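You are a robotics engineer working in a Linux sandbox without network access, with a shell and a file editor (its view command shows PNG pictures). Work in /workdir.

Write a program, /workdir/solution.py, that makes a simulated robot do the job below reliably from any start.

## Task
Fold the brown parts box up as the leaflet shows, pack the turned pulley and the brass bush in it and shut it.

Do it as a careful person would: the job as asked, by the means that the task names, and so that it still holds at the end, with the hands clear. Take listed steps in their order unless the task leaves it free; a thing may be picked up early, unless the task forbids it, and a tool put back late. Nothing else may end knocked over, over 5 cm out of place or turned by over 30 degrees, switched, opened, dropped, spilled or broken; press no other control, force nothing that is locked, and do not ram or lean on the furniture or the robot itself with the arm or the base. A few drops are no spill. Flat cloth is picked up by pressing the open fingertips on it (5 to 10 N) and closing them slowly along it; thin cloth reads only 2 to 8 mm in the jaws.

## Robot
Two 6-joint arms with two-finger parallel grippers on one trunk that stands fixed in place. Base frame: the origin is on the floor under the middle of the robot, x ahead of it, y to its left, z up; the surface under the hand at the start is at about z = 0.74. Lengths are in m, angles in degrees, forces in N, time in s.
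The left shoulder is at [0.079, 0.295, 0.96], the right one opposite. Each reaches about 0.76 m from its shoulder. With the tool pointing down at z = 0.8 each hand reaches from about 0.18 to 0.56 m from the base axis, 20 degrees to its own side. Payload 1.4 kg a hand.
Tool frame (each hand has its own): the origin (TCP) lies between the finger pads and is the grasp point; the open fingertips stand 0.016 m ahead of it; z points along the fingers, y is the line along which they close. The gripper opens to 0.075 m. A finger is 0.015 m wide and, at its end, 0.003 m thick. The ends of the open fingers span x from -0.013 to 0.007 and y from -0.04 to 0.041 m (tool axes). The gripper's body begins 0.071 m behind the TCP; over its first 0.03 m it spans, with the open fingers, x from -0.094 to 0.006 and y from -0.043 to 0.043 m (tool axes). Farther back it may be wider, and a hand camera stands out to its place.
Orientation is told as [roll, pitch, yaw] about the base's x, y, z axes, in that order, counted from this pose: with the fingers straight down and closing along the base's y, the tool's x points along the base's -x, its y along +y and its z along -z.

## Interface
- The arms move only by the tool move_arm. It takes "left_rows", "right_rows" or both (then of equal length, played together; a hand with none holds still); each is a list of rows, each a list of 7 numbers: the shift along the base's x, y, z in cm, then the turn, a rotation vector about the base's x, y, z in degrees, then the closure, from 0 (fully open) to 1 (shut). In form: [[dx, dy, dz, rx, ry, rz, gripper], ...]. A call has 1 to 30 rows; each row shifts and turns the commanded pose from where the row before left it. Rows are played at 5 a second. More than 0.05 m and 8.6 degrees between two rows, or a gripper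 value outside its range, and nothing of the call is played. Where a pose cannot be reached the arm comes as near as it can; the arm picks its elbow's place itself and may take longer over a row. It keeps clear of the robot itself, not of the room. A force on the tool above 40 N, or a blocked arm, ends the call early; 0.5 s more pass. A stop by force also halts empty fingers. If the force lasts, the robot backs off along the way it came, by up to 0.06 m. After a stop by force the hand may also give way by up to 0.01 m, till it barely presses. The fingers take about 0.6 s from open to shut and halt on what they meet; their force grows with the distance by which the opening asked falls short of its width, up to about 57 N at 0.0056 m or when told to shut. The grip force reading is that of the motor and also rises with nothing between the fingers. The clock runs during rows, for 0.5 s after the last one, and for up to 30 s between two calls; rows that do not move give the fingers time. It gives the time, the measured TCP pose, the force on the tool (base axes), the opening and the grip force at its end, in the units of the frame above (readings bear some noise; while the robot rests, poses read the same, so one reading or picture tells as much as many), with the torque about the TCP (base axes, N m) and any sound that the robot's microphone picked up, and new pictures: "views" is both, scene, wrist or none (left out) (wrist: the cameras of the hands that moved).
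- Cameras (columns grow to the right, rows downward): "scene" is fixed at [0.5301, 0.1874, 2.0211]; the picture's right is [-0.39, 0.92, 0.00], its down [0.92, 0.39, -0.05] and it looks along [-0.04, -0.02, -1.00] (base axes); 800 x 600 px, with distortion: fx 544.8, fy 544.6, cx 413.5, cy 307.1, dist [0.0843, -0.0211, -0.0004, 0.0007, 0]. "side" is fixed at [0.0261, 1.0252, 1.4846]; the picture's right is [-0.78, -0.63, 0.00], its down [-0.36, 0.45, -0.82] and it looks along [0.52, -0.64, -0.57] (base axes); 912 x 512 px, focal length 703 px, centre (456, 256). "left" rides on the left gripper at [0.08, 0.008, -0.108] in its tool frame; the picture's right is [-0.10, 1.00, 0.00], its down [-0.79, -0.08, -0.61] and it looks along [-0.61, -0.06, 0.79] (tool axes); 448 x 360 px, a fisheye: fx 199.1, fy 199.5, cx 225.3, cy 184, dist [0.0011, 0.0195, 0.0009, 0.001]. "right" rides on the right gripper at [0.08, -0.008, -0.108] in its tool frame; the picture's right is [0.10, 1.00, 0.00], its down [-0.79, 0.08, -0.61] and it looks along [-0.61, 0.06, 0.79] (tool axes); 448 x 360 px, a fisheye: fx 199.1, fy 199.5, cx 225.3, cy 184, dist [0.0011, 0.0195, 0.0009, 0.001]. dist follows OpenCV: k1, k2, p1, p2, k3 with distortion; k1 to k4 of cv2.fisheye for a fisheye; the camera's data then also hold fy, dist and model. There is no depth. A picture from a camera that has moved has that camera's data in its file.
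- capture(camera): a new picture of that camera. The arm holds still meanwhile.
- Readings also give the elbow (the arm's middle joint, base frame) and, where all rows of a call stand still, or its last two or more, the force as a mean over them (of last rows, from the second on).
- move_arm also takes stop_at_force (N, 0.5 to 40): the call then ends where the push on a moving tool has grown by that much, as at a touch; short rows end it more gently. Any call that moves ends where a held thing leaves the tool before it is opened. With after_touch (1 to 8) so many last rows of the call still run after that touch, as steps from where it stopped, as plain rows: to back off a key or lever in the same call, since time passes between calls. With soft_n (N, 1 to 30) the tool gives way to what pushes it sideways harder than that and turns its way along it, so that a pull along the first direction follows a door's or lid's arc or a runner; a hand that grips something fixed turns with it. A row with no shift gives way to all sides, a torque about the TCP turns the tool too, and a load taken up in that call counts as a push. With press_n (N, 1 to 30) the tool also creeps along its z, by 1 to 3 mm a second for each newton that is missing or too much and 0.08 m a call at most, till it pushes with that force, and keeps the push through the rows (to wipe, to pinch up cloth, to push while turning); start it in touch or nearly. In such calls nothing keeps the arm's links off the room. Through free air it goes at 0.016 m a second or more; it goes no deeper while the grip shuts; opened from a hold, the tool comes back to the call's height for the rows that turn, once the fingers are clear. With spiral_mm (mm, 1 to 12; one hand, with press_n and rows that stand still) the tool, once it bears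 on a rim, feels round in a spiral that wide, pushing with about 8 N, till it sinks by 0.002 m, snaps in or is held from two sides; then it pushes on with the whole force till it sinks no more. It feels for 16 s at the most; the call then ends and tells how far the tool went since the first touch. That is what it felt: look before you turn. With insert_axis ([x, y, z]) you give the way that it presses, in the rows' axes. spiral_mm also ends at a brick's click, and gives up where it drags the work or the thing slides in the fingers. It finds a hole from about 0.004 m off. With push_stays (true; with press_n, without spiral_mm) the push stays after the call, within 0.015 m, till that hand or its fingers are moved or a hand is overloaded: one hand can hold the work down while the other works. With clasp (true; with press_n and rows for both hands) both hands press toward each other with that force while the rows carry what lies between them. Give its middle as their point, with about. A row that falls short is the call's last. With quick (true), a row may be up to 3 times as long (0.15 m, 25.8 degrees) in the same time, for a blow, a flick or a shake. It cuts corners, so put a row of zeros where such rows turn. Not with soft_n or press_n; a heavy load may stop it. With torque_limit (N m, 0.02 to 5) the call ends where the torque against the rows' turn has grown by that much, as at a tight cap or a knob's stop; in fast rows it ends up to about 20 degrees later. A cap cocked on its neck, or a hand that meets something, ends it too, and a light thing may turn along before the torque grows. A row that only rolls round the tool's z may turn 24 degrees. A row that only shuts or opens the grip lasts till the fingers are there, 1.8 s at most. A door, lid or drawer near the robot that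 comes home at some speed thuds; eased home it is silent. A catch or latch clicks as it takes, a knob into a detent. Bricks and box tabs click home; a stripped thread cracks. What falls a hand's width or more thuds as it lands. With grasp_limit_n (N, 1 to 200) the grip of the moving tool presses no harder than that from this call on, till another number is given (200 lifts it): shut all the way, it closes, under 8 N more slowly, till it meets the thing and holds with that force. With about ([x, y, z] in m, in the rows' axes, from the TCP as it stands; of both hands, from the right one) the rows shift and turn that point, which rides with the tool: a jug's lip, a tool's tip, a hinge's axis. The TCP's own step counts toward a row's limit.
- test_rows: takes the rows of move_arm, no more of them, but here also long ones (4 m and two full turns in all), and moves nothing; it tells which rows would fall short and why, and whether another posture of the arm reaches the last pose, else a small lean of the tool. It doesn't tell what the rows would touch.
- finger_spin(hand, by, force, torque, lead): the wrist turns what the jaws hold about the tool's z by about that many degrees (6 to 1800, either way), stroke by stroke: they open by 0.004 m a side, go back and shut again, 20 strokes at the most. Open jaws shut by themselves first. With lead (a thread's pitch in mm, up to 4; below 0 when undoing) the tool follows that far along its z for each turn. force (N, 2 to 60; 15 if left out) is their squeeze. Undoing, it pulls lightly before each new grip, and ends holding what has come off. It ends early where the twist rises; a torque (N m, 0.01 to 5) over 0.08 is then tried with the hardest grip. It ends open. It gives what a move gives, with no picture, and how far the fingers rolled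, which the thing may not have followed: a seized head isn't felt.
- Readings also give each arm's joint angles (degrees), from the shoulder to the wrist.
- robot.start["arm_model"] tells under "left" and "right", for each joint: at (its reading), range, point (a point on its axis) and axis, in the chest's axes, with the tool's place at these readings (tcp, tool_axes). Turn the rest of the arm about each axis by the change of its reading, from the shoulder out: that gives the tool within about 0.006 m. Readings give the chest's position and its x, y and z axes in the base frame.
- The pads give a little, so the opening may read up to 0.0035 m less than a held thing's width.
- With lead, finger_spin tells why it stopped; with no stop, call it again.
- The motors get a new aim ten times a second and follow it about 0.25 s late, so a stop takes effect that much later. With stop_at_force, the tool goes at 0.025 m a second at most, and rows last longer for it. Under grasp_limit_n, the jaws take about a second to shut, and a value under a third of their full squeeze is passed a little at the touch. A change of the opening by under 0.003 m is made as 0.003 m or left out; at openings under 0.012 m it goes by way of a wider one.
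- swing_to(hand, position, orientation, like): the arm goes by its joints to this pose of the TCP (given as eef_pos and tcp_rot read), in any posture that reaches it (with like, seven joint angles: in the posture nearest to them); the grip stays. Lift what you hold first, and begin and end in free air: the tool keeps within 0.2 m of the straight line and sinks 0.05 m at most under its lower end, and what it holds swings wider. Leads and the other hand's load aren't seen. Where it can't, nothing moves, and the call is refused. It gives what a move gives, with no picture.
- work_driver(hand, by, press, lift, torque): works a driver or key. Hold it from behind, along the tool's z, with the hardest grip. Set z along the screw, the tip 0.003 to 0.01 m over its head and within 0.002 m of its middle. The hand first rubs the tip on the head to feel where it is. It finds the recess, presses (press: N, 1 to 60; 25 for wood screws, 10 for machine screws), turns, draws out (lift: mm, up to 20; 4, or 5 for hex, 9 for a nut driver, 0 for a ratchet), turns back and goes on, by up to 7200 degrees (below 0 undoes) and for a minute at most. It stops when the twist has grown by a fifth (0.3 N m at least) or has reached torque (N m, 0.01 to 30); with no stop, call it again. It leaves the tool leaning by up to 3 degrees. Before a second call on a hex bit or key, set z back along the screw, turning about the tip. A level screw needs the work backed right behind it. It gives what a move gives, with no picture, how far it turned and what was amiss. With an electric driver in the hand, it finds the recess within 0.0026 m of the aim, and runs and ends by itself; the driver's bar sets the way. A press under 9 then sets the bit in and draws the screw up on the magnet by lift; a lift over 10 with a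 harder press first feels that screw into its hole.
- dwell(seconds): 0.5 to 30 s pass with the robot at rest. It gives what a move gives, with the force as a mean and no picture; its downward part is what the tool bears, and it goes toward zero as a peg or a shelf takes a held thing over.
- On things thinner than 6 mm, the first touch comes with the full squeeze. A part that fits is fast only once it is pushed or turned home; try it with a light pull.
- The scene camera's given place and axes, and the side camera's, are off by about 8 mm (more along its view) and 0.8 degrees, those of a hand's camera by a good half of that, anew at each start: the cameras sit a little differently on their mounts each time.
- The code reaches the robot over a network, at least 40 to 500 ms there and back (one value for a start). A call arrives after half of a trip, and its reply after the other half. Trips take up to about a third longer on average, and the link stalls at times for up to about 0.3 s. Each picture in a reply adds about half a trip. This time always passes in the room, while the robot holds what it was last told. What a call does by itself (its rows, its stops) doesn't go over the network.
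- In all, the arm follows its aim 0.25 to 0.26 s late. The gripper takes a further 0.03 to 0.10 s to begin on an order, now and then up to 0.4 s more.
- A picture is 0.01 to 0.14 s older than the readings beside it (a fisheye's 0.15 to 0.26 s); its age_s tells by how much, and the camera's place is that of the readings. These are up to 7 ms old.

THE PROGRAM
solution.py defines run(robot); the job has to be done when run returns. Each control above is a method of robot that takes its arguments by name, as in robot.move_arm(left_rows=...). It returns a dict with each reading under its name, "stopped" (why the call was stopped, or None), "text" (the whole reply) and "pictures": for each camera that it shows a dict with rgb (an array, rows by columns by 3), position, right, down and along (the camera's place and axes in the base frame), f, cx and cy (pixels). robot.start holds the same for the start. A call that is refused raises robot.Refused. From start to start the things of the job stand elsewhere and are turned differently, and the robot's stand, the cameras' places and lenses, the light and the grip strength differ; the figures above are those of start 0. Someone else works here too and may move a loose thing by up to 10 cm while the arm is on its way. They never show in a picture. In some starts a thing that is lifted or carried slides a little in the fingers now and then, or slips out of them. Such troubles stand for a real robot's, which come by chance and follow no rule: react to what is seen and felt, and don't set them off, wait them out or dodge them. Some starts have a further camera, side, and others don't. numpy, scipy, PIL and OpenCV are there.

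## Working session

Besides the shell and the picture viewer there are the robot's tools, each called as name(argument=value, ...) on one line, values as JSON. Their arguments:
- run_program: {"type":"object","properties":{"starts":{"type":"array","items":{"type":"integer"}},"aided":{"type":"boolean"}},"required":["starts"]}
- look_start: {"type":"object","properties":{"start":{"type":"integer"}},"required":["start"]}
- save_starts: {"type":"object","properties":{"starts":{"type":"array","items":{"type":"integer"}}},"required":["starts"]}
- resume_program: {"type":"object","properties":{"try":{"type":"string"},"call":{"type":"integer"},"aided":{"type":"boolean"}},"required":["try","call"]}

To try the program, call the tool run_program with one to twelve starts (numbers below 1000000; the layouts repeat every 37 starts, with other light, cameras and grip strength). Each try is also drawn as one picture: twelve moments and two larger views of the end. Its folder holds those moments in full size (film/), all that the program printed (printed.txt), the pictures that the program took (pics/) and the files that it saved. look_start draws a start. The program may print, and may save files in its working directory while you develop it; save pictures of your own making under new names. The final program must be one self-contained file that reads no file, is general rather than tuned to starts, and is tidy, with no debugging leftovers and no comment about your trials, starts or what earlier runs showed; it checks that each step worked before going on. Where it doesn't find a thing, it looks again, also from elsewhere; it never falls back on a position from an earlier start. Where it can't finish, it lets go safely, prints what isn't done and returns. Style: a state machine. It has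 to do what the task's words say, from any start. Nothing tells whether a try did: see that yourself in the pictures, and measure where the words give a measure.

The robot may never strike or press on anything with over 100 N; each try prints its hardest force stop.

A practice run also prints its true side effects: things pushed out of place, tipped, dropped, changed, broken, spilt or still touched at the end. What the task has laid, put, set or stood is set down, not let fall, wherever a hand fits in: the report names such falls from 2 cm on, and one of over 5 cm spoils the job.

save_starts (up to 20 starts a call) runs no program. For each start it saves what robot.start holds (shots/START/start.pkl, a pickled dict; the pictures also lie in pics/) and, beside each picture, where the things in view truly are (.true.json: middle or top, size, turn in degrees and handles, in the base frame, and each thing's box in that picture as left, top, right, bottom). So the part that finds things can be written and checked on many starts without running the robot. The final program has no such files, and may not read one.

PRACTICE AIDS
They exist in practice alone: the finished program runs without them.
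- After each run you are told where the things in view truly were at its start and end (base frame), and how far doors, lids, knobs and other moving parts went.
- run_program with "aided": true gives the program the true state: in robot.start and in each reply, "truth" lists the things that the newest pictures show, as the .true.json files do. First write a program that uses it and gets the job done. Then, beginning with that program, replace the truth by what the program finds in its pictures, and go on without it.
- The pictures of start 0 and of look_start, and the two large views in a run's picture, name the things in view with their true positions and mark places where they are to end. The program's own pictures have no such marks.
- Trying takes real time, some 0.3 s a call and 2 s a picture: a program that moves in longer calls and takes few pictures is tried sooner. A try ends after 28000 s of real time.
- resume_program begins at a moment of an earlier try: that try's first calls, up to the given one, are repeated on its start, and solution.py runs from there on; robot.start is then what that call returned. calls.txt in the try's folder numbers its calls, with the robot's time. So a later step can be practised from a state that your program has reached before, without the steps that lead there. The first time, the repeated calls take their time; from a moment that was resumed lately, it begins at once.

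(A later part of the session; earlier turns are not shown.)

run_program(starts=[3996,4001,4004,4007,4010,4014,4016,4019,4022,4025,4028,4031], aided=false)

```text
start 3996: the program ran to its end; ended at 1328 s after 598 calls; force stops 0; side effects: none; picture: runs/139_start3996/film.png
truly, at the start (base frame, m): brown parts box middle [0.43, 0.181, 0.741], turned -91.0 degrees; turned pulley middle [0.38, -0.016, 0.748], turned 135.0 degrees; brown parts box inside top [0.432, 0.181, 0.743], turned -91.0 degrees; brass bush middle [0.573, -0.073, 0.749], turned -153.0 degrees; brown parts box left front ear middle [0.344, 0.302, 0.741], turned to -0.0 degrees (shut 90.0, open 0.0); brown parts box left side middle [0.432, 0.301, 0.741], turned to -0.0 degrees (shut 90.0, open 0.0); brown parts box inner wall middle [0.275, 0.183, 0.741], turned to -0.0 degrees (shut 90.0, open 0.0); brown parts box wall top middle [0.307, 0.182, 0.741], turned to -0.0 degrees (shut 90.0, open 0.0); brown parts box front wall middle [0.339, 0.182, 0.741], turned to -0.0 degrees (shut 90.0, open 0.0); brown parts box left back ear middle [0.519, 0.3, 0.741], turned to 0.0 degrees (shut 90.0, open 0.0)
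truly, at the end (base frame, m): brown parts box middle [0.351, -0.064, 0.741], turned -1.0 degrees; turned pulley middle [0.314, -0.059, 0.751], turned 44.0 degrees; brown parts box inside top [0.351, -0.063, 0.743], turned -1.0 degrees; brass bush middle [0.379, -0.063, 0.752], turned -109.0 degrees; brown parts box left front ear middle [0.288, -0.122, 0.771], turned to 89.6 degrees (shut 90.0, open 0.0); brown parts box wall top middle [0.35, -0.123, 0.8], turned to 80.1 degrees (shut 90.0, open 0.0); brown parts box front wall middle [0.35, -0.126, 0.771], turned to 89.6 degrees (shut 90.0, open 0.0); brown parts box inner wall middle [0.35, -0.119, 0.772], turned to 99.1 degrees (shut 90.0, open 0.0); brown parts box lid flap middle [0.35, -0.115, 0.777], turned to 88.5 degrees (shut 90.0, open 0.0); brown parts box right front ear middle [0.412, -0.123, 0.77], turned to 89.6 degrees (shut 90.0, open 0.0); brown parts box left lid wing middle [0.265, -0.06, 0.78], turned to 92.1 degrees (shut 90.0, open 0.0); brown parts box left side middle [0.259, -0.064, 0.771], turned to 89.6 degrees (shut 90.0, open 0.0); brown parts box left back ear middle [0.289, -0.005, 0.771], turned to 89.5 degrees (shut 90.0, open 0.0); brown parts box lid middle [0.351, -0.057, 0.8], turned to 91.3 degrees (shut 90.0, open 0.0); brown parts box back wall middle [0.351, -0.002, 0.771], turned to 87.8 degrees (shut 90.0, open 0.0); brown parts box right back ear middle [0.414, -0.006, 0.77], turned to 89.5 degrees (shut 90.0, open 0.0)
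truly, parts that move: brown parts box left front ear turns from 90 (shut) to 0 (open) degrees: -0 at the start, -32 to 139.9 on the way, 89.6 at the end; brown parts box left side turns from 90 (shut) to 0 (open) degrees: -0 at the start, -0 to 148 on the way, 89.6 at the end; brown parts box inner wall turns from 90 (shut) to 0 (open) degrees: -0 at the start, -0 to 108.4 on the way, 99.1 at the end; brown parts box wall top turns from 90 (shut) to 0 (open) degrees: -0 at the start, -0 to 97.4 on the way, 80.1 at the end; brown parts box front wall turns from 90 (shut) to 0 (open) degrees: -0 at the start, -1.7 to 90.5 on the way, 89.6 at the end; brown parts box left back ear turns from 90 (shut) to 0 (open) degrees: 0 at the start, -31.9 to 148.6 on the way, 89.5 at the end; brown parts box right front ear turns from 90 (shut) to 0 (open) degrees: -0 at the start, -30.2 to 139.8 on the way, 89.6 at the end; brown parts box right side turns from 90 (shut) to 0 (open) degrees: -0 at the start, -0 to 147.6 on the way, 90 at the end
wings_and_flap: the left wing has sprung back
pack: the part slipped out of the fingers
The box is folded, packed and shut.

start 4001: the program ran to its end; ended at 1311 s after 586 calls; force stops 0; side effects: none; picture: runs/139_start4001/film.png
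truly, at the start (base frame, m): brown parts box middle [0.424, 0.133, 0.741], turned -138.0 degrees; turned pulley middle [0.353, -0.094, 0.748], turned -40.0 degrees; brown parts box inside top [0.425, 0.132, 0.743], turned -138.0 degrees; brass bush middle [0.314, -0.29, 0.749], turned -77.0 degrees; brown parts box right lid wing middle [0.463, -0.072, 0.741], turned to 0.0 degrees (shut 90.0, open 0.0); brown parts box right back ear middle [0.392, -0.013, 0.741], turned to 0.0 degrees (shut 90.0, open 0.0); brown parts box right side middle [0.334, 0.053, 0.741], turned to -0.0 degrees (shut 90.0, open 0.0); brown parts box inner wall middle [0.321, 0.249, 0.741], turned to -0.0 degrees (shut 90.0, open 0.0); brown parts box lid middle [0.541, 0.002, 0.741], turned to -0.0 degrees (shut 90.0, open 0.0); brown parts box wall top middle [0.342, 0.225, 0.741], turned to -0.0 degrees (shut 90.0, open 0.0); brown parts box lid flap middle [0.595, -0.059, 0.741], turned to -0.0 degrees (shut 90.0, open 0.0); brown parts box back wall middle [0.484, 0.065, 0.741], turned to -0.0 degrees (shut 90.0, open 0.0); brown parts box left front ear middle [0.455, 0.279, 0.741], turned to -0.0 degrees (shut 90.0, open 0.0); brown parts box front wall middle [0.363, 0.201, 0.741], turned to -0.0 degrees (shut 90.0, open 0.0); brown parts box right front ear middle [0.276, 0.118, 0.741], turned to -0.0 degrees (shut 90.0, open 0.0); leaflet middle [0.626, 0.488, 0.873], turned -104.0 degrees
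truly, at the end (base frame, m): brown parts box middle [0.35, -0.074, 0.741], turned 9.0 degrees; brown parts box left front ear middle [0.297, -0.141, 0.771], turned to 89.6 degrees (shut 90.0, open 0.0); brown parts box wall top middle [0.359, -0.132, 0.8], turned to 82.9 degrees (shut 90.0, open 0.0); brown parts box front wall middle [0.359, -0.135, 0.771], turned to 89.6 degrees (shut 90.0, open 0.0); brown parts box inner wall middle [0.358, -0.128, 0.772], turned to 96.4 degrees (shut 90.0, open 0.0); brown parts box lid flap middle [0.358, -0.124, 0.776], turned to 88.0 degrees (shut 90.0, open 0.0); brown parts box left side middle [0.26, -0.088, 0.771], turned to 89.7 degrees (shut 90.0, open 0.0); brown parts box left lid wing middle [0.264, -0.083, 0.779], turned to 91.1 degrees (shut 90.0, open 0.0); brown parts box lid middle [0.349, -0.067, 0.8], turned to 91.8 degrees (shut 90.0, open 0.0); brown parts box right front ear middle [0.42, -0.123, 0.771], turned to 89.6 degrees (shut 90.0, open 0.0); brown parts box back wall middle [0.341, -0.012, 0.771], turned to 87.8 degrees (shut 90.0, open 0.0); brown parts box left back ear middle [0.28, -0.026, 0.771], turned to 89.5 degrees (shut 90.0, open 0.0); brown parts box right side middle [0.441, -0.061, 0.771], turned to 89.9 degrees (shut 90.0, open 0.0); leaflet middle [0.626, 0.488, 0.873], turned -104.0 degrees
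truly, parts that move: brown parts box right lid wing turns from 90 (shut) to 0 (open) degrees: 0 at the start, -0.3 to 156.1 on the way, 91.4 at the end; brown parts box right back ear turns from 90 (shut) to 0 (open) degrees: 0 at the start, -42 to 147.6 on the way, 89.5 at the end; brown parts box right side turns from 90 (shut) to 0 (open) degrees: -0 at the start, -0 to 150.5 on the way, 89.9 at the end; brown parts box inner wall turns from 90 (shut) to 0 (open) degrees: -0 at the start, -0 to 109.1 on the way, 96.4 at the end; brown parts box lid turns from 90 (shut) to 0 (open) degrees: -0 at the start, -0.3 to 91.8 on the way, 91.8 at the end; brown parts box wall top turns from 90 (shut) to 0 (open) degrees: -0 at the start, -0.1 to 97.5 on the way, 82.9 at the end; brown parts box lid flap turns from 90 (shut) to 0 (open) degrees: -0 at the start, -23.5 to 109.7 on the way, 88 at the end; brown parts box back wall turns from 90 (shut) to 0 (open) degrees: -0 at the start, -1.2 to 90.4 on the way, 87.8 at the end
The box is folded, packed and shut.

start 4004: the program ran to its end; ended at 1538 s after 586 calls; force stops 0; side effects: none; picture: runs/139_start4004/film.png
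truly, at the start (base frame, m): brown parts box middle [0.451, 0.142, 0.741], turned -121.0 degrees; turned pulley middle [0.266, -0.18, 0.748], turned -165.0 degrees; brown parts box inside top [0.453, 0.141, 0.743], turned -121.0 degrees; brass bush middle [0.368, -0.082, 0.749], turned -101.0 degrees; brown parts box wall top middle [0.346, 0.206, 0.741], turned to -0.0 degrees (shut 90.0, open 0.0); brown parts box inner wall middle [0.319, 0.223, 0.741], turned to -0.0 degrees (shut 90.0, open 0.0); brown parts box front wall middle [0.374, 0.189, 0.741], turned to -0.0 degrees (shut 90.0, open 0.0); brown parts box right front ear middle [0.314, 0.085, 0.741], turned to -0.0 degrees (shut 90.0, open 0.0); brown parts box left front ear middle [0.439, 0.29, 0.741], turned to -0.0 degrees (shut 90.0, open 0.0); brown parts box right side middle [0.388, 0.039, 0.741], turned to -0.0 degrees (shut 90.0, open 0.0); brown parts box right back ear middle [0.463, -0.007, 0.741], turned to 0.0 degrees (shut 90.0, open 0.0); brown parts box left side middle [0.514, 0.245, 0.741], turned to -0.0 degrees (shut 90.0, open 0.0); brown parts box back wall middle [0.529, 0.095, 0.741], turned to -0.0 degrees (shut 90.0, open 0.0); brown parts box right lid wing middle [0.548, -0.044, 0.741], turned to 0.0 degrees (shut 90.0, open 0.0); brown parts box left back ear middle [0.589, 0.199, 0.741], turned to 0.0 degrees (shut 90.0, open 0.0); brown parts box lid middle [0.602, 0.05, 0.741], turned to -0.0 degrees (shut 90.0, open 0.0)
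truly, at the end (base frame, m): brown parts box middle [0.356, -0.069, 0.741], turned -2.0 degrees; turned pulley middle [0.316, -0.069, 0.751], turned 133.0 degrees; brown parts box inside top [0.356, -0.068, 0.743], turned -2.0 degrees; brass bush middle [0.38, -0.069, 0.752], turned -137.0 degrees; brown parts box left front ear middle [0.292, -0.126, 0.771], turned to 89.6 degrees (shut 90.0, open 0.0); brown parts box wall top middle [0.354, -0.128, 0.8], turned to 84.1 degrees (shut 90.0, open 0.0); brown parts box front wall middle [0.354, -0.131, 0.771], turned to 89.5 degrees (shut 90.0, open 0.0); brown parts box inner wall middle [0.354, -0.124, 0.772], turned to 95.2 degrees (shut 90.0, open 0.0); brown parts box lid flap middle [0.354, -0.12, 0.776], turned to 88.0 degrees (shut 90.0, open 0.0); brown parts box right front ear middle [0.416, -0.13, 0.771], turned to 89.6 degrees (shut 90.0, open 0.0); brown parts box left side middle [0.265, -0.066, 0.771], turned to 89.8 degrees (shut 90.0, open 0.0); brown parts box left lid wing middle [0.27, -0.062, 0.779], turned to 91.9 degrees (shut 90.0, open 0.0); brown parts box lid middle [0.356, -0.062, 0.8], turned to 91.8 degrees (shut 90.0, open 0.0); brown parts box left back ear middle [0.296, -0.009, 0.771], turned to 89.5 degrees (shut 90.0, open 0.0); brown parts box back wall middle [0.358, -0.007, 0.771], turned to 87.8 degrees (shut 90.0, open 0.0); brown parts box right back ear middle [0.42, -0.013, 0.771], turned to 89.5 degrees (shut 90.0, open 0.0)
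truly, parts that move: brown parts box wall top turns from 90 (shut) to 0 (open) degrees: -0 at the start, -0 to 97.3 on the way, 84.1 at the end; brown parts box inner wall turns from 90 (shut) to 0 (open) degrees: -0 at the start, -0 to 110.5 on the way, 95.2 at the end; brown parts box front wall turns from 90 (shut) to 0 (open) degrees: -0 at the start, -0.2 to 90.5 on the way, 89.5 at the end; brown parts box right front ear turns from 90 (shut) to 0 (open) degrees: -0 at the start, -30.1 to 139.5 on the way, 89.6 at the end; brown parts box left front ear turns from 90 (shut) to 0 (open) degrees: -0 at the start, -30.5 to 139.2 on the way, 89.6 at the end; brown parts box right side turns from 90 (shut) to 0 (open) degrees: -0 at the start, -0 to 147.5 on the way, 89.7 at the end; brown parts box right back ear turns from 90 (shut) to 0 (open) degrees: 0 at the start, -30 to 148.4 on the way, 89.5 at the end; brown parts box left side turns from 90 (shut) to 0 (open) degrees: -0 at the start, -0 to 147.6 on the way, 89.8 at the end
pack: the part slipped out of the fingers
The box is folded, packed and shut.

start 4007: the program ran to its end; ended at 1313 s after 568 calls; force stops 0; side effects: none; picture: runs/139_start4007/film.png
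truly, at the start (base frame, m): brown parts box middle [0.454, 0.127, 0.741], turned -170.0 degrees; turned pulley middle [0.592, -0.205, 0.748], turned 77.0 degrees; brown parts box inside top [0.454, 0.126, 0.743], turned -170.0 degrees; brass bush middle [0.383, -0.175, 0.749], turned -36.0 degrees; brown parts box inner wall middle [0.427, 0.28, 0.741], turned to -0.0 degrees (shut 90.0, open 0.0); brown parts box wall top middle [0.433, 0.249, 0.741], turned to -0.0 degrees (shut 90.0, open 0.0); brown parts box right front ear middle [0.32, 0.193, 0.741], turned to -0.0 degrees (shut 90.0, open 0.0); brown parts box front wall middle [0.438, 0.217, 0.741], turned to -0.0 degrees (shut 90.0, open 0.0); brown parts box right side middle [0.335, 0.106, 0.741], turned to -0.0 degrees (shut 90.0, open 0.0); brown parts box left front ear middle [0.558, 0.235, 0.741], turned to -0.0 degrees (shut 90.0, open 0.0)
truly, at the end (base frame, m): brown parts box middle [0.368, -0.058, 0.741], turned 1.0 degrees; turned pulley middle [0.331, -0.057, 0.751], turned 117.0 degrees; brown parts box inside top [0.368, -0.057, 0.743], turned 1.0 degrees; brass bush middle [0.393, -0.057, 0.752], turned -81.0 degrees; brown parts box left front ear middle [0.307, -0.117, 0.771], turned to 89.6 degrees (shut 90.0, open 0.0); brown parts box wall top middle [0.369, -0.117, 0.8], turned to 84.0 degrees (shut 90.0, open 0.0); brown parts box front wall middle [0.369, -0.12, 0.771], turned to 89.5 degrees (shut 90.0, open 0.0); brown parts box inner wall middle [0.369, -0.113, 0.772], turned to 95.2 degrees (shut 90.0, open 0.0); brown parts box lid flap middle [0.369, -0.109, 0.775], turned to 87.5 degrees (shut 90.0, open 0.0); brown parts box left side middle [0.277, -0.059,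 0.771], turned to 89.8 degrees (shut 90.0, open 0.0); brown parts box left lid wing middle [0.282, -0.055, 0.778], turned to 91.3 degrees (shut 90.0, open 0.0); brown parts box right front ear middle [0.431, -0.116, 0.771], turned to 89.6 degrees (shut 90.0, open 0.0); brown parts box left back ear middle [0.305, -0.001, 0.771], turned to 89.5 degrees (shut 90.0, open 0.0); brown parts box lid middle [0.368, -0.051, 0.799], turned to 92.3 degrees (shut 90.0, open 0.0); brown parts box back wall middle [0.368, 0.004, 0.771], turned to 87.8 degrees (shut 90.0, open 0.0); brown parts box right back ear middle [0.43, 0.001, 0.771], turned to 89.5 degrees (shut 90.0, open 0.0)
truly, parts that move: brown parts box inner wall turns from 90 (shut) to 0 (open) degrees: -0 at the start, -0 to 99 on the way, 95.2 at the end; brown parts box wall top turns from 90 (shut) to 0 (open) degrees: -0 at the start, -0 to 97.4 on the way, 84 at the end; brown parts box right front ear turns from 90 (shut) to 0 (open) degrees: -0 at the start, -30.4 to 140.5 on the way, 89.6 at the end; brown parts box front wall turns from 90 (shut) to 0 (open) degrees: -0 at the start, -0.1 to 90.6 on the way, 89.5 at the end; brown parts box right side turns from 90 (shut) to 0 (open) degrees: -0 at the start, -0 to 147.6 on the way, 89.6 at the end; brown parts box left front ear turns from 90 (shut) to 0 (open) degrees: -0 at the start, -27.9 to 139.6 on the way, 89.6 at the end; brown parts box right lid wing turns from 90 (shut) to 0 (open) degrees: 0 at the start, -0.3 to 156.8 on the way, 91.3 at the end; brown parts box right back ear turns from 90 (shut) to 0 (open) degrees: 0 at the start, -30.3 to 146.1 on the way, 89.5 at the end
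The box is folded, packed and shut.

start 4010: the program ran to its end; ended at 1388 s after 610 calls; force stops 0; side effects: none; picture: runs/139_start4010/film.png
truly, at the start (base frame, m): brown parts box middle [0.275, 0.247, 0.741], turned -31.0 degrees; turned pulley middle [0.331, -0.037, 0.748], turned -54.0 degrees; brown parts box inside top [0.276, 0.248, 0.743], turned -31.0 degrees; brass bush middle [0.403, 0.058, 0.749], turned -99.0 degrees; brown parts box lid middle [0.365, 0.399, 0.741], turned to -0.0 degrees (shut 90.0, open 0.0); brown parts box back wall middle [0.321, 0.325, 0.741], turned to -0.0 degrees (shut 90.0, open 0.0); brown parts box left lid wing middle [0.274, 0.456, 0.741], turned to 0.0 degrees (shut 90.0, open 0.0); brown parts box left back ear middle [0.216, 0.384, 0.741], turned to 0.0 degrees (shut 90.0, open 0.0); brown parts box lid flap middle [0.406, 0.468, 0.741], turned to -0.0 degrees (shut 90.0, open 0.0); brown parts box right lid wing middle [0.459, 0.346, 0.741], turned to 0.0 degrees (shut 90.0, open 0.0); brown parts box left side middle [0.171, 0.308, 0.741], turned to -0.0 degrees (shut 90.0, open 0.0); brown parts box right back ear middle [0.424, 0.261, 0.741], turned to 0.0 degrees (shut 90.0, open 0.0); brown parts box right side middle [0.379, 0.185, 0.741], turned to -0.0 degrees (shut 90.0, open 0.0); brown parts box front wall middle [0.229, 0.169, 0.741], turned to -0.0 degrees (shut 90.0, open 0.0); brown parts box left front ear middle [0.127, 0.233, 0.741], turned to -0.0 degrees (shut 90.0, open 0.0); brown parts box wall top middle [0.213, 0.141, 0.741], turned to -0.0 degrees (shut 90.0, open 0.0)
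truly, at the end (base frame, m): brown parts box middle [0.363, -0.062, 0.741], turned 0.0 degrees; turned pulley middle [0.324, -0.061, 0.751], turned -99.0 degrees; brown parts box inside top [0.363, -0.061, 0.743], turned 0.0 degrees; brass bush middle [0.389, -0.059, 0.752], turned 134.0 degrees; brown parts box left front ear middle [0.301, -0.121, 0.77], turned to 89.6 degrees (shut 90.0, open 0.0); brown parts box wall top middle [0.363, -0.121, 0.8], turned to 81.4 degrees (shut 90.0, open 0.0); brown parts box front wall middle [0.363, -0.124, 0.771], turned to 89.6 degrees (shut 90.0, open 0.0); brown parts box inner wall middle [0.363, -0.117, 0.772], turned to 97.8 degrees (shut 90.0, open 0.0); brown parts box lid flap middle [0.363, -0.113, 0.776], turned to 88.0 degrees (shut 90.0, open 0.0); brown parts box left side middle [0.272, -0.062, 0.771], turned to 90.4 degrees (shut 90.0, open 0.0); brown parts box left lid wing middle [0.277, -0.058, 0.779], turned to 92.4 degrees (shut 90.0, open 0.0); brown parts box right front ear middle [0.425, -0.121, 0.771], turned to 89.6 degrees (shut 90.0, open 0.0); brown parts box lid middle [0.363, -0.055, 0.8], turned to 91.8 degrees (shut 90.0, open 0.0); brown parts box left back ear middle [0.301, -0.004, 0.77], turned to 89.5 degrees (shut 90.0, open 0.0); brown parts box back wall middle [0.363, 0.0, 0.771], turned to 87.8 degrees (shut 90.0, open 0.0); brown parts box right back ear middle [0.425, -0.004, 0.771], turned to 89.5 degrees (shut 90.0, open 0.0)
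truly, parts that move: brown parts box lid turns from 90 (shut) to 0 (open) degrees: -0 at the start, -0.4 to 91.8 on the way, 91.8 at the end; brown parts box back wall turns from 90 (shut) to 0 (open) degrees: -0 at the start, -1.7 to 90.4 on the way, 87.8 at the end; brown parts box left lid wing turns from 90 (shut) to 0 (open) degrees: 0 at the start, -1.1 to 157.1 on the way, 92.4 at the end; brown parts box left back ear turns from 90 (shut) to 0 (open) degrees: 0 at the start, -30.2 to 148 on the way, 89.5 at the end; brown parts box lid flap turns from 90 (shut) to 0 (open) degrees: -0 at the start, -20.2 to 107.1 on the way, 88 at the end; brown parts box right lid wing turns from 90 (shut) to 0 (open) degrees: 0 at the start, 0 to 156.4 on the way, 91.4 at the end; brown parts box left side turns from 90 (shut) to 0 (open) degrees: -0 at the start, -0 to 147.6 on the way, 90.4 at the end; brown parts box right back ear turns from 90 (shut) to 0 (open) degrees: 0 at the start, -27.8 to 147.4 on the way, 89.5 at the end
The box is folded, packed and shut.

start 4014: the program ran to its end; ended at 1333 s after 583 calls; force stops 0; side effects: none; picture: runs/139_start4014/film.png
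truly, at the start (base frame, m): brown parts box middle [0.385, 0.255, 0.741], turned -164.0 degrees; turned pulley middle [0.253, -0.077, 0.748], turned 53.0 degrees; brown parts box inside top [0.385, 0.254, 0.743], turned -164.0 degrees; brass bush middle [0.377, -0.155, 0.749], turned -50.0 degrees; brown parts box right side middle [0.269, 0.222, 0.741], turned to -0.0 degrees (shut 90.0, open 0.0); brown parts box right lid wing middle [0.331, 0.053, 0.741], turned to 0.0 degrees (shut 90.0, open 0.0); brown parts box right front ear middle [0.245, 0.306, 0.741], turned to -0.0 degrees (shut 90.0, open 0.0); brown parts box front wall middle [0.36, 0.342, 0.741], turned to -0.0 degrees (shut 90.0, open 0.0); brown parts box right back ear middle [0.293, 0.138, 0.741], turned to 0.0 degrees (shut 90.0, open 0.0); brown parts box back wall middle [0.41, 0.168, 0.741], turned to -0.0 degrees (shut 90.0, open 0.0); brown parts box wall top middle [0.351, 0.373, 0.741], turned to -0.0 degrees (shut 90.0, open 0.0); brown parts box inner wall middle [0.342, 0.404, 0.741], turned to -0.0 degrees (shut 90.0, open 0.0); brown parts box lid flap middle [0.456, 0.008, 0.741], turned to -0.0 degrees (shut 90.0, open 0.0); brown parts box lid middle [0.434, 0.086, 0.741], turned to -0.0 degrees (shut 90.0, open 0.0); brown parts box left side middle [0.501, 0.289, 0.741], turned to -0.0 degrees (shut 90.0, open 0.0); brown parts box left front ear middle [0.476, 0.373, 0.741], turned to -0.0 degrees (shut 90.0, open 0.0)
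truly, at the end (base frame, m): brown parts box middle [0.366, -0.061, 0.741], turned 0.0 degrees; turned pulley middle [0.326, -0.061, 0.751], turned 16.0 degrees; brown parts box inside top [0.366, -0.06, 0.743], turned 0.0 degrees; brass bush middle [0.39, -0.061, 0.752], turned -75.0 degrees; brown parts box left front ear middle [0.304, -0.12, 0.771], turned to 89.6 degrees (shut 90.0, open 0.0); brown parts box wall top middle [0.366, -0.12, 0.8], turned to 81.5 degrees (shut 90.0, open 0.0); brown parts box front wall middle [0.366, -0.123, 0.771], turned to 89.6 degrees (shut 90.0, open 0.0); brown parts box inner wall middle [0.366, -0.116, 0.772], turned to 97.8 degrees (shut 90.0, open 0.0); brown parts box lid flap middle [0.366, -0.112, 0.775], turned to 87.7 degrees (shut 90.0, open 0.0); brown parts box left side middle [0.274, -0.062, 0.771], turned to 89.8 degrees (shut 90.0, open 0.0); brown parts box left lid wing middle [0.279, -0.058, 0.779], turned to 91.4 degrees (shut 90.0, open 0.0); brown parts box right front ear middle [0.428, -0.119, 0.77], turned to 89.6 degrees (shut 90.0, open 0.0); brown parts box lid middle [0.366, -0.054, 0.799], turned to 92.2 degrees (shut 90.0, open 0.0); brown parts box left back ear middle [0.303, -0.004, 0.771], turned to 89.5 degrees (shut 90.0, open 0.0); brown parts box back wall middle [0.365, 0.001, 0.771], turned to 87.8 degrees (shut 90.0, open 0.0); brown parts box right back ear middle [0.427, -0.003, 0.77], turned to 89.5 degrees (shut 90.0, open 0.0)
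truly, parts that move: brown parts box right side turns from 90 (shut) to 0 (open) degrees: -0 at the start, -0 to 147.3 on the way, 90.3 at the end; brown parts box right lid wing turns from 90 (shut) to 0 (open) degrees: 0 at the start, -0.5 to 157 on the way, 92.1 at the end; brown parts box right front ear turns from 90 (shut) to 0 (open) degrees: -0 at the start, -29 to 140.2 on the way, 89.6 at the end; brown parts box front wall turns from 90 (shut) to 0 (open) degrees: -0 at the start, -0 to 90.5 on the way, 89.6 at the end; brown parts box right back ear turns from 90 (shut) to 0 (open) degrees: 0 at the start, -28.9 to 147.3 on the way, 89.5 at the end; brown parts box back wall turns from 90 (shut) to 0 (open) degrees: -0 at the start, -1.1 to 90.4 on the way, 87.8 at the end; brown parts box wall top turns from 90 (shut) to 0 (open) degrees: -0 at the start, -0 to 97.4 on the way, 81.5 at the end; brown parts box inner wall turns from 90 (shut) to 0 (open) degrees: -0 at the start, -0 to 110.3 on the way, 97.8 at the end
The box is folded, packed and shut.

start 4016: the program ran to its end; ended at 1298 s after 556 calls; force stops 0; side effects: none; picture: runs/139_start4016/film.png
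truly, at the start (base frame, m): brown parts box middle [0.438, 0.103, 0.741], turned -78.0 degrees; turned pulley middle [0.287, -0.131, 0.748], turned -157.0 degrees; brown parts box inside top [0.44, 0.103, 0.743], turned -78.0 degrees; brass bush middle [0.555, -0.19, 0.749], turned -3.0 degrees; brown parts box left front ear middle [0.327, 0.202, 0.741], turned to -0.0 degrees (shut 90.0, open 0.0); brown parts box left side middle [0.413, 0.221, 0.741], turned to -0.0 degrees (shut 90.0, open 0.0); brown parts box left back ear middle [0.499, 0.239, 0.741], turned to 0.0 degrees (shut 90.0, open 0.0); brown parts box front wall middle [0.35, 0.083, 0.741], turned to -0.0 degrees (shut 90.0, open 0.0); brown parts box wall top middle [0.318, 0.077, 0.741], turned to -0.0 degrees (shut 90.0, open 0.0); brown parts box inner wall middle [0.287, 0.07, 0.741], turned to -0.0 degrees (shut 90.0, open 0.0)
truly, at the end (base frame, m): brown parts box middle [0.366, -0.062, 0.741], turned -1.0 degrees; turned pulley middle [0.329, -0.06, 0.751], turned 166.0 degrees; brown parts box inside top [0.366, -0.06, 0.743], turned -1.0 degrees; brass bush middle [0.39, -0.059, 0.752], turned -16.0 degrees; brown parts box left front ear middle [0.303, -0.119, 0.771], turned to 89.6 degrees (shut 90.0, open 0.0); brown parts box wall top middle [0.365, -0.12, 0.8], turned to 82.9 degrees (shut 90.0, open 0.0); brown parts box front wall middle [0.365, -0.123, 0.771], turned to 89.6 degrees (shut 90.0, open 0.0); brown parts box inner wall middle [0.365, -0.116, 0.772], turned to 96.4 degrees (shut 90.0, open 0.0); brown parts box lid flap middle [0.365, -0.112, 0.776], turned to 88.2 degrees (shut 90.0, open 0.0); brown parts box right front ear middle [0.427, -0.121, 0.771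], turned to 89.6 degrees (shut 90.0, open 0.0); brown parts box left side middle [0.274, -0.06, 0.771], turned to 89.9 degrees (shut 90.0, open 0.0); brown parts box left lid wing middle [0.279, -0.056, 0.779], turned to 92.1 degrees (shut 90.0, open 0.0); brown parts box lid middle [0.366, -0.054, 0.8], turned to 91.6 degrees (shut 90.0, open 0.0); brown parts box left back ear middle [0.304, -0.002, 0.771], turned to 89.5 degrees (shut 90.0, open 0.0); brown parts box back wall middle [0.366, 0.001, 0.771], turned to 87.8 degrees (shut 90.0, open 0.0); brown parts box right back ear middle [0.429, -0.004, 0.771], turned to 89.5 degrees (shut 90.0, open 0.0)
truly, parts that move: brown parts box left front ear turns from 90 (shut) to 0 (open) degrees: -0 at the start, -30.4 to 139.9 on the way, 89.6 at the end; brown parts box left side turns from 90 (shut) to 0 (open) degrees: -0 at the start, -0 to 147.6 on the way, 89.9 at the end; brown parts box left back ear turns from 90 (shut) to 0 (open) degrees: 0 at the start, -30.3 to 147.9 on the way, 89.5 at the end; brown parts box front wall turns from 90 (shut) to 0 (open) degrees: -0 at the start, -0.1 to 90.5 on the way, 89.6 at the end; brown parts box wall top turns from 90 (shut) to 0 (open) degrees: -0 at the start, -0 to 97.4 on the way, 82.9 at the end; brown parts box inner wall turns from 90 (shut) to 0 (open) degrees: -0 at the start, -0 to 110 on the way, 96.4 at the end; brown parts box right front ear turns from 90 (shut) to 0 (open) degrees: -0 at the start, -28.9 to 139.8 on the way, 89.6 at the end; brown parts box back wall turns from 90 (shut) to 0 (open) degrees: -0 at the start, -1.2 to 90.4 on the way, 87.8 at the end
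The box is folded, packed and shut.

start 4019: the program ran to its end; ended at 1389 s after 585 calls; force stops 1, the hardest at 40 N; side effects: none; picture: runs/139_start4019/film.png
truly, at the start (base frame, m): brown parts box middle [0.489, 0.135, 0.741], turned -160.0 degrees; turned pulley middle [0.27, -0.162, 0.748], turned 169.0 degrees; brown parts box inside top [0.49, 0.134, 0.743], turned -160.0 degrees; brass bush middle [0.368, -0.254, 0.749], turned -71.0 degrees; brown parts box right front ear middle [0.346, 0.177, 0.741], turned to -0.0 degrees (shut 90.0, open 0.0); brown parts box right side middle [0.376, 0.094, 0.741], turned to -0.0 degrees (shut 90.0, open 0.0); brown parts box right back ear middle [0.406, 0.012, 0.741], turned to 0.0 degrees (shut 90.0, open 0.0); brown parts box front wall middle [0.458, 0.221, 0.741], turned to -0.0 degrees (shut 90.0, open 0.0); brown parts box wall top middle [0.447, 0.251, 0.741], turned to -0.0 degrees (shut 90.0, open 0.0); brown parts box inner wall middle [0.436, 0.281, 0.741], turned to -0.0 degrees (shut 90.0, open 0.0); brown parts box back wall middle [0.52, 0.05, 0.741], turned to -0.0 degrees (shut 90.0, open 0.0); brown parts box right lid wing middle [0.449, -0.07, 0.741], turned to 0.0 degrees (shut 90.0, open 0.0); brown parts box left front ear middle [0.573, 0.259, 0.741], turned to -0.0 degrees (shut 90.0, open 0.0); brown parts box lid middle [0.549, -0.031, 0.741], turned to -0.0 degrees (shut 90.0, open 0.0); brown parts box left side middle [0.603, 0.176, 0.741], turned to -0.0 degrees (shut 90.0, open 0.0); brown parts box left back ear middle [0.632, 0.094, 0.741], turned to 0.0 degrees (shut 90.0, open 0.0)
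truly, at the end (base frame, m): brown parts box middle [0.368, -0.052, 0.741], turned 2.0 degrees; turned pulley middle [0.33, -0.054, 0.751], turned 109.0 degrees; brown parts box inside top [0.367, -0.05, 0.743], turned 2.0 degrees; brass bush middle [0.391, -0.049, 0.752], turned -74.0 degrees; brown parts box left front ear middle [0.307, -0.112, 0.771], turned to 89.6 degrees (shut 90.0, open 0.0); brown parts box wall top middle [0.369, -0.11, 0.8], turned to 81.3 degrees (shut 90.0, open 0.0); brown parts box front wall middle [0.369, -0.114, 0.771], turned to 89.6 degrees (shut 90.0, open 0.0); brown parts box inner wall middle [0.369, -0.107, 0.772], turned to 97.9 degrees (shut 90.0, open 0.0); brown parts box lid flap middle [0.369, -0.102, 0.776], turned to 88.1 degrees (shut 90.0, open 0.0); brown parts box left side middle [0.276, -0.054, 0.771], turned to 89.7 degrees (shut 90.0, open 0.0); brown parts box left lid wing middle [0.281, -0.05, 0.779], turned to 91.2 degrees (shut 90.0, open 0.0); brown parts box right front ear middle [0.431, -0.109, 0.77], turned to 89.6 degrees (shut 90.0, open 0.0); brown parts box left back ear middle [0.304, 0.005, 0.771], turned to 89.5 degrees (shut 90.0, open 0.0); brown parts box lid middle [0.367, -0.045, 0.8], turned to 91.7 degrees (shut 90.0, open 0.0); brown parts box back wall middle [0.366, 0.011, 0.771], turned to 87.8 degrees (shut 90.0, open 0.0); brown parts box right back ear middle [0.428, 0.008, 0.77], turned to 89.5 degrees (shut 90.0, open 0.0)
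truly, parts that move: brown parts box right front ear turns from 90 (shut) to 0 (open) degrees: -0 at the start, -28.4 to 140 on the way, 89.6 at the end; brown parts box right side turns from 90 (shut) to 0 (open) degrees: -0 at the start, -0 to 147.2 on the way, 90 at the end; brown parts box right back ear turns from 90 (shut) to 0 (open) degrees: 0 at the start, -28.4 to 147.7 on the way, 89.5 at the end; brown parts box front wall turns from 90 (shut) to 0 (open) degrees: -0 at the start, -0.7 to 90.5 on the way, 89.6 at the end; brown parts box wall top turns from 90 (shut) to 0 (open) degrees: -0 at the start, -0 to 97.5 on the way, 81.3 at the end; brown parts box inner wall turns from 90 (shut) to 0 (open) degrees: -0 at the start, -0 to 110.9 on the way, 97.9 at the end; brown parts box back wall turns from 90 (shut) to 0 (open) degrees: -0 at the start, -1.1 to 90.4 on the way, 87.8 at the end; brown parts box right lid wing turns from 90 (shut) to 0 (open) degrees: 0 at the start, -0.2 to 158 on the way, 92.4 at the end
clear: stopped in row 4 (right hand): the force on the tool passed its limit at 40 N (the readings are from after the stop); the commanded pose is now the measured one
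The box is folded, packed and shut.

start 4022: the program ran to its end; ended at 1471 s after 595 calls; force stops 0; side effects: none; picture: runs/139_start4022/film.png
truly, at the start (base frame, m): brown parts box middle [0.443, 0.202, 0.741], turned -175.0 degrees; turned pulley middle [0.343, -0.065, 0.748], turned 167.0 degrees; brown parts box inside top [0.443, 0.201, 0.743], turned -175.0 degrees; brass bush middle [0.54, -0.121, 0.749], turned -74.0 degrees; brown parts box right side middle [0.323, 0.192, 0.741], turned to -0.0 degrees (shut 90.0, open 0.0); brown parts box right back ear middle [0.33, 0.105, 0.741], turned to 0.0 degrees (shut 90.0, open 0.0); brown parts box back wall middle [0.45, 0.112, 0.741], turned to -0.0 degrees (shut 90.0, open 0.0); brown parts box right front ear middle [0.316, 0.28, 0.741], turned to -0.0 degrees (shut 90.0, open 0.0); brown parts box front wall middle [0.435, 0.293, 0.741], turned to -0.0 degrees (shut 90.0, open 0.0); brown parts box right lid wing middle [0.35, 0.015, 0.741], turned to 0.0 degrees (shut 90.0, open 0.0); brown parts box lid middle [0.457, 0.027, 0.741], turned to -0.0 degrees (shut 90.0, open 0.0); brown parts box wall top middle [0.433, 0.325, 0.741], turned to -0.0 degrees (shut 90.0, open 0.0); brown parts box inner wall middle [0.43, 0.357, 0.741], turned to -0.0 degrees (shut 90.0, open 0.0); brown parts box left side middle [0.563, 0.212, 0.741], turned to -0.0 degrees (shut 90.0, open 0.0); brown parts box left back ear middle [0.57, 0.125, 0.741], turned to 0.0 degrees (shut 90.0, open 0.0); brown parts box left front ear middle [0.556, 0.3, 0.741], turned to -0.0 degrees (shut 90.0, open 0.0)
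truly, at the end (base frame, m): brown parts box middle [0.359, -0.065, 0.741], turned 0.0 degrees; turned pulley middle [0.321, -0.062, 0.751], turned 135.0 degrees; brown parts box inside top [0.359, -0.063, 0.743], turned 0.0 degrees; brass bush middle [0.382, -0.064, 0.752], turned -173.0 degrees; brown parts box left front ear middle [0.296, -0.123, 0.77], turned to 89.6 degrees (shut 90.0, open 0.0); brown parts box wall top middle [0.358, -0.123, 0.8], turned to 81.0 degrees (shut 90.0, open 0.0); brown parts box front wall middle [0.358, -0.127, 0.771], turned to 89.6 degrees (shut 90.0, open 0.0); brown parts box inner wall middle [0.359, -0.119, 0.772], turned to 98.2 degrees (shut 90.0, open 0.0); brown parts box lid flap middle [0.359, -0.115, 0.776], turned to 88.2 degrees (shut 90.0, open 0.0); brown parts box right front ear middle [0.421, -0.124, 0.771], turned to 89.6 degrees (shut 90.0, open 0.0); brown parts box left side middle [0.267, -0.064, 0.771], turned to 90.1 degrees (shut 90.0, open 0.0); brown parts box left lid wing middle [0.273, -0.06, 0.779], turned to 92.3 degrees (shut 90.0, open 0.0); brown parts box lid middle [0.359, -0.058, 0.8], turned to 91.6 degrees (shut 90.0, open 0.0); brown parts box left back ear middle [0.297, -0.006, 0.77], turned to 89.5 degrees (shut 90.0, open 0.0); brown parts box back wall middle [0.359, -0.002, 0.771], turned to 87.8 degrees (shut 90.0, open 0.0); brown parts box right back ear middle [0.422, -0.007, 0.771], turned to 89.5 degrees (shut 90.0, open 0.0)
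truly, parts that move: brown parts box right side turns from 90 (shut) to 0 (open) degrees: -0 at the start, -0 to 147.2 on the way, 89.6 at the end; brown parts box right back ear turns from 90 (shut) to 0 (open) degrees: 0 at the start, -28.3 to 148.3 on the way, 89.5 at the end; brown parts box back wall turns from 90 (shut) to 0 (open) degrees: -0 at the start, -1.7 to 90.4 on the way, 87.8 at the end; brown parts box right front ear turns from 90 (shut) to 0 (open) degrees: -0 at the start, -28.4 to 138.9 on the way, 89.6 at the end; brown parts box front wall turns from 90 (shut) to 0 (open) degrees: -0 at the start, -0.1 to 90.4 on the way, 89.6 at the end; brown parts box right lid wing turns from 90 (shut) to 0 (open) degrees: 0 at the start, 0 to 158.2 on the way, 92.6 at the end; brown parts box lid turns from 90 (shut) to 0 (open) degrees: -0 at the start, -0.3 to 91.6 on the way, 91.6 at the end; brown parts box wall top turns from 90 (shut) to 0 (open) degrees: -0 at the start, -0 to 97.4 on the way, 81 at the end
The box is folded, packed and shut.

start 4025: the program ran to its end; ended at 1787 s after 802 calls; force stops 0; side effects: none; picture: runs/139_start4025/film.png
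truly, at the start (base frame, m): brown parts box middle [0.38, -0.04, 0.741], turned -109.0 degrees; turned pulley middle [0.439, -0.313, 0.748], turned -30.0 degrees; brown parts box inside top [0.381, -0.04, 0.743], turned -109.0 degrees; brass bush middle [0.318, -0.257, 0.749], turned 129.0 degrees; brown parts box wall top middle [0.264, 0.001, 0.741], turned to -0.0 degrees (shut 90.0, open 0.0); brown parts box front wall middle [0.294, -0.01, 0.741], turned to -0.0 degrees (shut 90.0, open 0.0); brown parts box inner wall middle [0.234, 0.012, 0.741], turned to -0.0 degrees (shut 90.0, open 0.0); brown parts box right front ear middle [0.257, -0.124, 0.741], turned to -0.0 degrees (shut 90.0, open 0.0); brown parts box left front ear middle [0.337, 0.103, 0.741], turned to -0.0 degrees (shut 90.0, open 0.0); brown parts box right side middle [0.34, -0.154, 0.741], turned to -0.0 degrees (shut 90.0, open 0.0); brown parts box left side middle [0.42, 0.074, 0.741], turned to -0.0 degrees (shut 90.0, open 0.0); brown parts box right back ear middle [0.423, -0.182, 0.741], turned to 0.0 degrees (shut 90.0, open 0.0); brown parts box back wall middle [0.466, -0.07, 0.741], turned to -0.0 degrees (shut 90.0, open 0.0); brown parts box left back ear middle [0.502, 0.045, 0.741], turned to 0.0 degrees (shut 90.0, open 0.0); brown parts box right lid wing middle [0.513, -0.201, 0.741], turned to 0.0 degrees (shut 90.0, open 0.0); brown parts box lid middle [0.546, -0.098, 0.741], turned to -0.0 degrees (shut 90.0, open 0.0)
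truly, at the end (base frame, m): brown parts box middle [0.382, -0.099, 0.741], turned 18.0 degrees; turned pulley middle [0.345, -0.11, 0.751], turned -3.0 degrees; brown parts box inside top [0.381, -0.097, 0.743], turned 18.0 degrees; brass bush middle [0.406, -0.086, 0.752], turned 115.0 degrees; leaflet middle [0.523, 0.407, 0.873], turned -105.0 degrees; brown parts box left front ear middle [0.341, -0.173, 0.771], turned to 89.6 degrees (shut 90.0, open 0.0); brown parts box left side middle [0.294, -0.127, 0.771], turned to 89.8 degrees (shut 90.0, open 0.0); brown parts box left lid wing middle [0.298, -0.121, 0.779], turned to 92.2 degrees (shut 90.0, open 0.0); brown parts box wall top middle [0.4, -0.154, 0.8], turned to 86.8 degrees (shut 90.0, open 0.0); brown parts box front wall middle [0.401, -0.157, 0.771], turned to 89.5 degrees (shut 90.0, open 0.0); brown parts box inner wall middle [0.399, -0.151, 0.771], turned to 92.7 degrees (shut 90.0, open 0.0); brown parts box lid flap middle [0.397, -0.146, 0.776], turned to 87.9 degrees (shut 90.0, open 0.0); brown parts box back wall middle [0.362, -0.039, 0.771], turned to 87.8 degrees (shut 90.0, open 0.0); brown parts box right back ear middle [0.423, -0.024, 0.771], turned to 89.5 degrees (shut 90.0, open 0.0); brown parts box lid middle [0.379, -0.092, 0.8], turned to 91.7 degrees (shut 90.0, open 0.0); brown parts box left back ear middle [0.304, -0.062, 0.771], turned to 89.5 degrees (shut 90.0, open 0.0)
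truly, parts that move: brown parts box wall top turns from 90 (shut) to 0 (open) degrees: -0 at the start, -0 to 97.6 on the way, 86.8 at the end; brown parts box front wall turns from 90 (shut) to 0 (open) degrees: -0 at the start, -0.3 to 90.8 on the way, 89.5 at the end; brown parts box inner wall turns from 90 (shut) to 0 (open) degrees: -0 at the start, -0 to 110.6 on the way, 92.7 at the end; brown parts box right front ear turns from 90 (shut) to 0 (open) degrees: -0 at the start, -59.8 to 139.4 on the way, 89.6 at the end; brown parts box left front ear turns from 90 (shut) to 0 (open) degrees: -0 at the start, -29.1 to 139.1 on the way, 89.6 at the end; brown parts box right side turns from 90 (shut) to 0 (open) degrees: -0 at the start, -0 to 155.6 on the way, 89.7 at the end; brown parts box left side turns from 90 (shut) to 0 (open) degrees: -0 at the start, -0 to 147.3 on the way, 89.8 at the end; brown parts box right back ear turns from 90 (shut) to 0 (open) degrees: 0 at the start, -59.8 to 147 on the way, 89.5 at the end
wings_and_flap: the left wing has sprung back
pack: the right arm fell short
pack: the right arm fell short
pack: the right arm fell short
pack: the right arm fell short
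pack: the right arm fell short
The box is folded, packed and shut.

start 4028: the program ran to its end; ended at 1457 s after 643 calls; force stops 0; side effects: none; picture: runs/139_start4028/film.png
truly, at the start (base frame, m): brown parts box middle [0.348, 0.081, 0.741], turned -154.0 degrees; turned pulley middle [0.266, -0.115, 0.748], turned 175.0 degrees; brown parts box inside top [0.349, 0.079, 0.743], turned -154.0 degrees; brass bush middle [0.244, -0.22, 0.749], turned -104.0 degrees; brown parts box front wall middle [0.308, 0.162, 0.741], turned to -0.0 degrees (shut 90.0, open 0.0); brown parts box right side middle [0.24, 0.028, 0.741], turned to -0.0 degrees (shut 90.0, open 0.0); brown parts box back wall middle [0.388, 0.0, 0.741], turned to -0.0 degrees (shut 90.0, open 0.0); brown parts box wall top middle [0.293, 0.191, 0.741], turned to -0.0 degrees (shut 90.0, open 0.0); brown parts box right front ear middle [0.201, 0.106, 0.741], turned to -0.0 degrees (shut 90.0, open 0.0); brown parts box right back ear middle [0.279, -0.051, 0.741], turned to 0.0 degrees (shut 90.0, open 0.0); brown parts box left side middle [0.456, 0.134, 0.741], turned to -0.0 degrees (shut 90.0, open 0.0); brown parts box inner wall middle [0.279, 0.22, 0.741], turned to -0.0 degrees (shut 90.0, open 0.0); brown parts box right lid wing middle [0.33, -0.127, 0.741], turned to 0.0 degrees (shut 90.0, open 0.0); brown parts box left front ear middle [0.417, 0.213, 0.741], turned to -0.0 degrees (shut 90.0, open 0.0); brown parts box left back ear middle [0.495, 0.056, 0.741], turned to 0.0 degrees (shut 90.0, open 0.0); brown parts box lid middle [0.426, -0.077, 0.741], turned to -0.0 degrees (shut 90.0, open 0.0)
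truly, at the end (base frame, m): brown parts box middle [0.358, -0.059, 0.741], turned 0.0 degrees; turned pulley middle [0.321, -0.055, 0.751], turned 81.0 degrees; brown parts box inside top [0.358, -0.057, 0.743], turned 0.0 degrees; brown parts box left front ear middle [0.295, -0.117, 0.771], turned to 89.6 degrees (shut 90.0, open 0.0); brown parts box wall top middle [0.357, -0.117, 0.8], turned to 85.1 degrees (shut 90.0, open 0.0); brown parts box front wall middle [0.357, -0.12, 0.771], turned to 89.5 degrees (shut 90.0, open 0.0); brown parts box inner wall middle [0.357, -0.113, 0.771], turned to 94.1 degrees (shut 90.0, open 0.0); brown parts box lid flap middle [0.357, -0.109, 0.775], turned to 87.7 degrees (shut 90.0, open 0.0); leaflet middle [0.598, 0.38, 0.873], turned -85.0 degrees; brown parts box right front ear middle [0.419, -0.117, 0.77], turned to 89.6 degrees (shut 90.0, open 0.0); brown parts box left side middle [0.266, -0.058, 0.771], turned to 89.5 degrees (shut 90.0, open 0.0); brown parts box left lid wing middle [0.271, -0.054, 0.779], turned to 90.9 degrees (shut 90.0, open 0.0); brown parts box left back ear middle [0.296, 0.0, 0.771], turned to 89.5 degrees (shut 90.0, open 0.0); brown parts box back wall middle [0.358, 0.004, 0.771], turned to 87.8 degrees (shut 90.0, open 0.0); brown parts box lid middle [0.358, -0.051, 0.8], turned to 92.1 degrees (shut 90.0, open 0.0); brown parts box right back ear middle [0.42, 0.0, 0.77], turned to 89.5 degrees (shut 90.0, open 0.0)
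truly, parts that move: brown parts box front wall turns from 90 (shut) to 0 (open) degrees: -0 at the start, -0.2 to 90.5 on the way, 89.5 at the end; brown parts box right side turns from 90 (shut) to 0 (open) degrees: -0 at the start, -0 to 148.8 on the way, 90 at the end; brown parts box back wall turns from 90 (shut) to 0 (open) degrees: -0 at the start, -1.4 to 90.4 on the way, 87.8 at the end; brown parts box wall top turns from 90 (shut) to 0 (open) degrees: -0 at the start, -0 to 97.4 on the way, 85.1 at the end; brown parts box right front ear turns from 90 (shut) to 0 (open) degrees: -0 at the start, -35.2 to 140.1 on the way, 89.6 at the end; brown parts box right back ear turns from 90 (shut) to 0 (open) degrees: 0 at the start, -35.2 to 147.8 on the way, 89.5 at the end; brown parts box left side turns from 90 (shut) to 0 (open) degrees: -0 at the start, -0 to 147.7 on the way, 89.5 at the end; brown parts box inner wall turns from 90 (shut) to 0 (open) degrees: -0 at the start, -0 to 109.9 on the way, 94.1 at the end
pack: the fingers have missed the bush
The box is folded, packed and shut.

start 4031: the program ran to its end; ended at 1543 s after 592 calls; force stops 0; side effects: none; picture: runs/139_start4031/film.png
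truly, at the start (base frame, m): brown parts box middle [0.384, 0.216, 0.741], turned 42.0 degrees; turned pulley middle [0.222, -0.009, 0.748], turned -163.0 degrees; brown parts box inside top [0.383, 0.217, 0.743], turned 42.0 degrees; brass bush middle [0.395, -0.088, 0.749], turned -38.0 degrees; brown parts box back wall middle [0.323, 0.283, 0.741], turned to -0.0 degrees (shut 90.0, open 0.0); brown parts box right back ear middle [0.414, 0.362, 0.741], turned to 0.0 degrees (shut 90.0, open 0.0); brown parts box lid middle [0.265, 0.346, 0.741], turned to -0.0 degrees (shut 90.0, open 0.0); brown parts box right side middle [0.473, 0.297, 0.741], turned to -0.0 degrees (shut 90.0, open 0.0); brown parts box left back ear middle [0.236, 0.199, 0.741], turned to 0.0 degrees (shut 90.0, open 0.0); brown parts box left side middle [0.295, 0.134, 0.741], turned to -0.0 degrees (shut 90.0, open 0.0); brown parts box front wall middle [0.446, 0.149, 0.741], turned to -0.0 degrees (shut 90.0, open 0.0); brown parts box right lid wing middle [0.343, 0.421, 0.741], turned to 0.0 degrees (shut 90.0, open 0.0); brown parts box left lid wing middle [0.184, 0.275, 0.741], turned to 0.0 degrees (shut 90.0, open 0.0); brown parts box wall top middle [0.468, 0.125, 0.741], turned to -0.0 degrees (shut 90.0, open 0.0); brown parts box right front ear middle [0.533, 0.232, 0.741], turned to -0.0 degrees (shut 90.0, open 0.0); brown parts box left front ear middle [0.355, 0.07, 0.741], turned to -0.0 degrees (shut 90.0, open 0.0)
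truly, at the end (base frame, m): brown parts box middle [0.367, -0.062, 0.741], turned 1.0 degrees; turned pulley middle [0.327, -0.063, 0.751], turned 161.0 degrees; brass bush middle [0.394, -0.059, 0.752], turned -76.0 degrees; brown parts box left front ear middle [0.306, -0.121, 0.771], turned to 89.6 degrees (shut 90.0, open 0.0); brown parts box wall top middle [0.368, -0.12, 0.8], turned to 82.7 degrees (shut 90.0, open 0.0); brown parts box front wall middle [0.368, -0.123, 0.771], turned to 89.6 degrees (shut 90.0, open 0.0); brown parts box inner wall middle [0.368, -0.116, 0.772], turned to 96.5 degrees (shut 90.0, open 0.0); brown parts box lid flap middle [0.368, -0.112, 0.776], turned to 88.0 degrees (shut 90.0, open 0.0); brown parts box right front ear middle [0.43, -0.119, 0.771], turned to 89.6 degrees (shut 90.0, open 0.0); brown parts box left side middle [0.276, -0.063, 0.771], turned to 89.9 degrees (shut 90.0, open 0.0); brown parts box left lid wing middle [0.281, -0.058, 0.779], turned to 92.3 degrees (shut 90.0, open 0.0); brown parts box lid middle [0.367, -0.054, 0.8], turned to 91.8 degrees (shut 90.0, open 0.0); brown parts box left back ear middle [0.304, -0.004, 0.771], turned to 89.5 degrees (shut 90.0, open 0.0); brown parts box back wall middle [0.366, 0.001, 0.771], turned to 87.8 degrees (shut 90.0, open 0.0); brown parts box right back ear middle [0.429, -0.002, 0.771], turned to 89.5 degrees (shut 90.0, open 0.0); brown parts box right lid wing middle [0.453, -0.056, 0.779], turned to 91.6 degrees (shut 90.0, open 0.0)
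truly, parts that move: brown parts box back wall turns from 90 (shut) to 0 (open) degrees: -0 at the start, -1.1 to 90.4 on the way, 87.8 at the end; brown parts box right back ear turns from 90 (shut) to 0 (open) degrees: 0 at the start, -27.3 to 148.2 on the way, 89.5 at the end; brown parts box lid turns from 90 (shut) to 0 (open) degrees: -0 at the start, -0.1 to 91.8 on the way, 91.8 at the end; brown parts box right side turns from 90 (shut) to 0 (open) degrees: -0 at the start, -0 to 146.2 on the way, 89.2 at the end; brown parts box left back ear turns from 90 (shut) to 0 (open) degrees: 0 at the start, -27.9 to 148 on the way, 89.5 at the end; brown parts box left side turns from 90 (shut) to 0 (open) degrees: -0 at the start, -0 to 146.9 on the way, 89.9 at the end; brown parts box front wall turns from 90 (shut) to 0 (open) degrees: -0 at the start, -0.9 to 90.5 on the way, 89.6 at the end; brown parts box right lid wing turns from 90 (shut) to 0 (open) degrees: 0 at the start, 0 to 157.1 on the way, 91.6 at the end
The box is folded, packed and shut.
```

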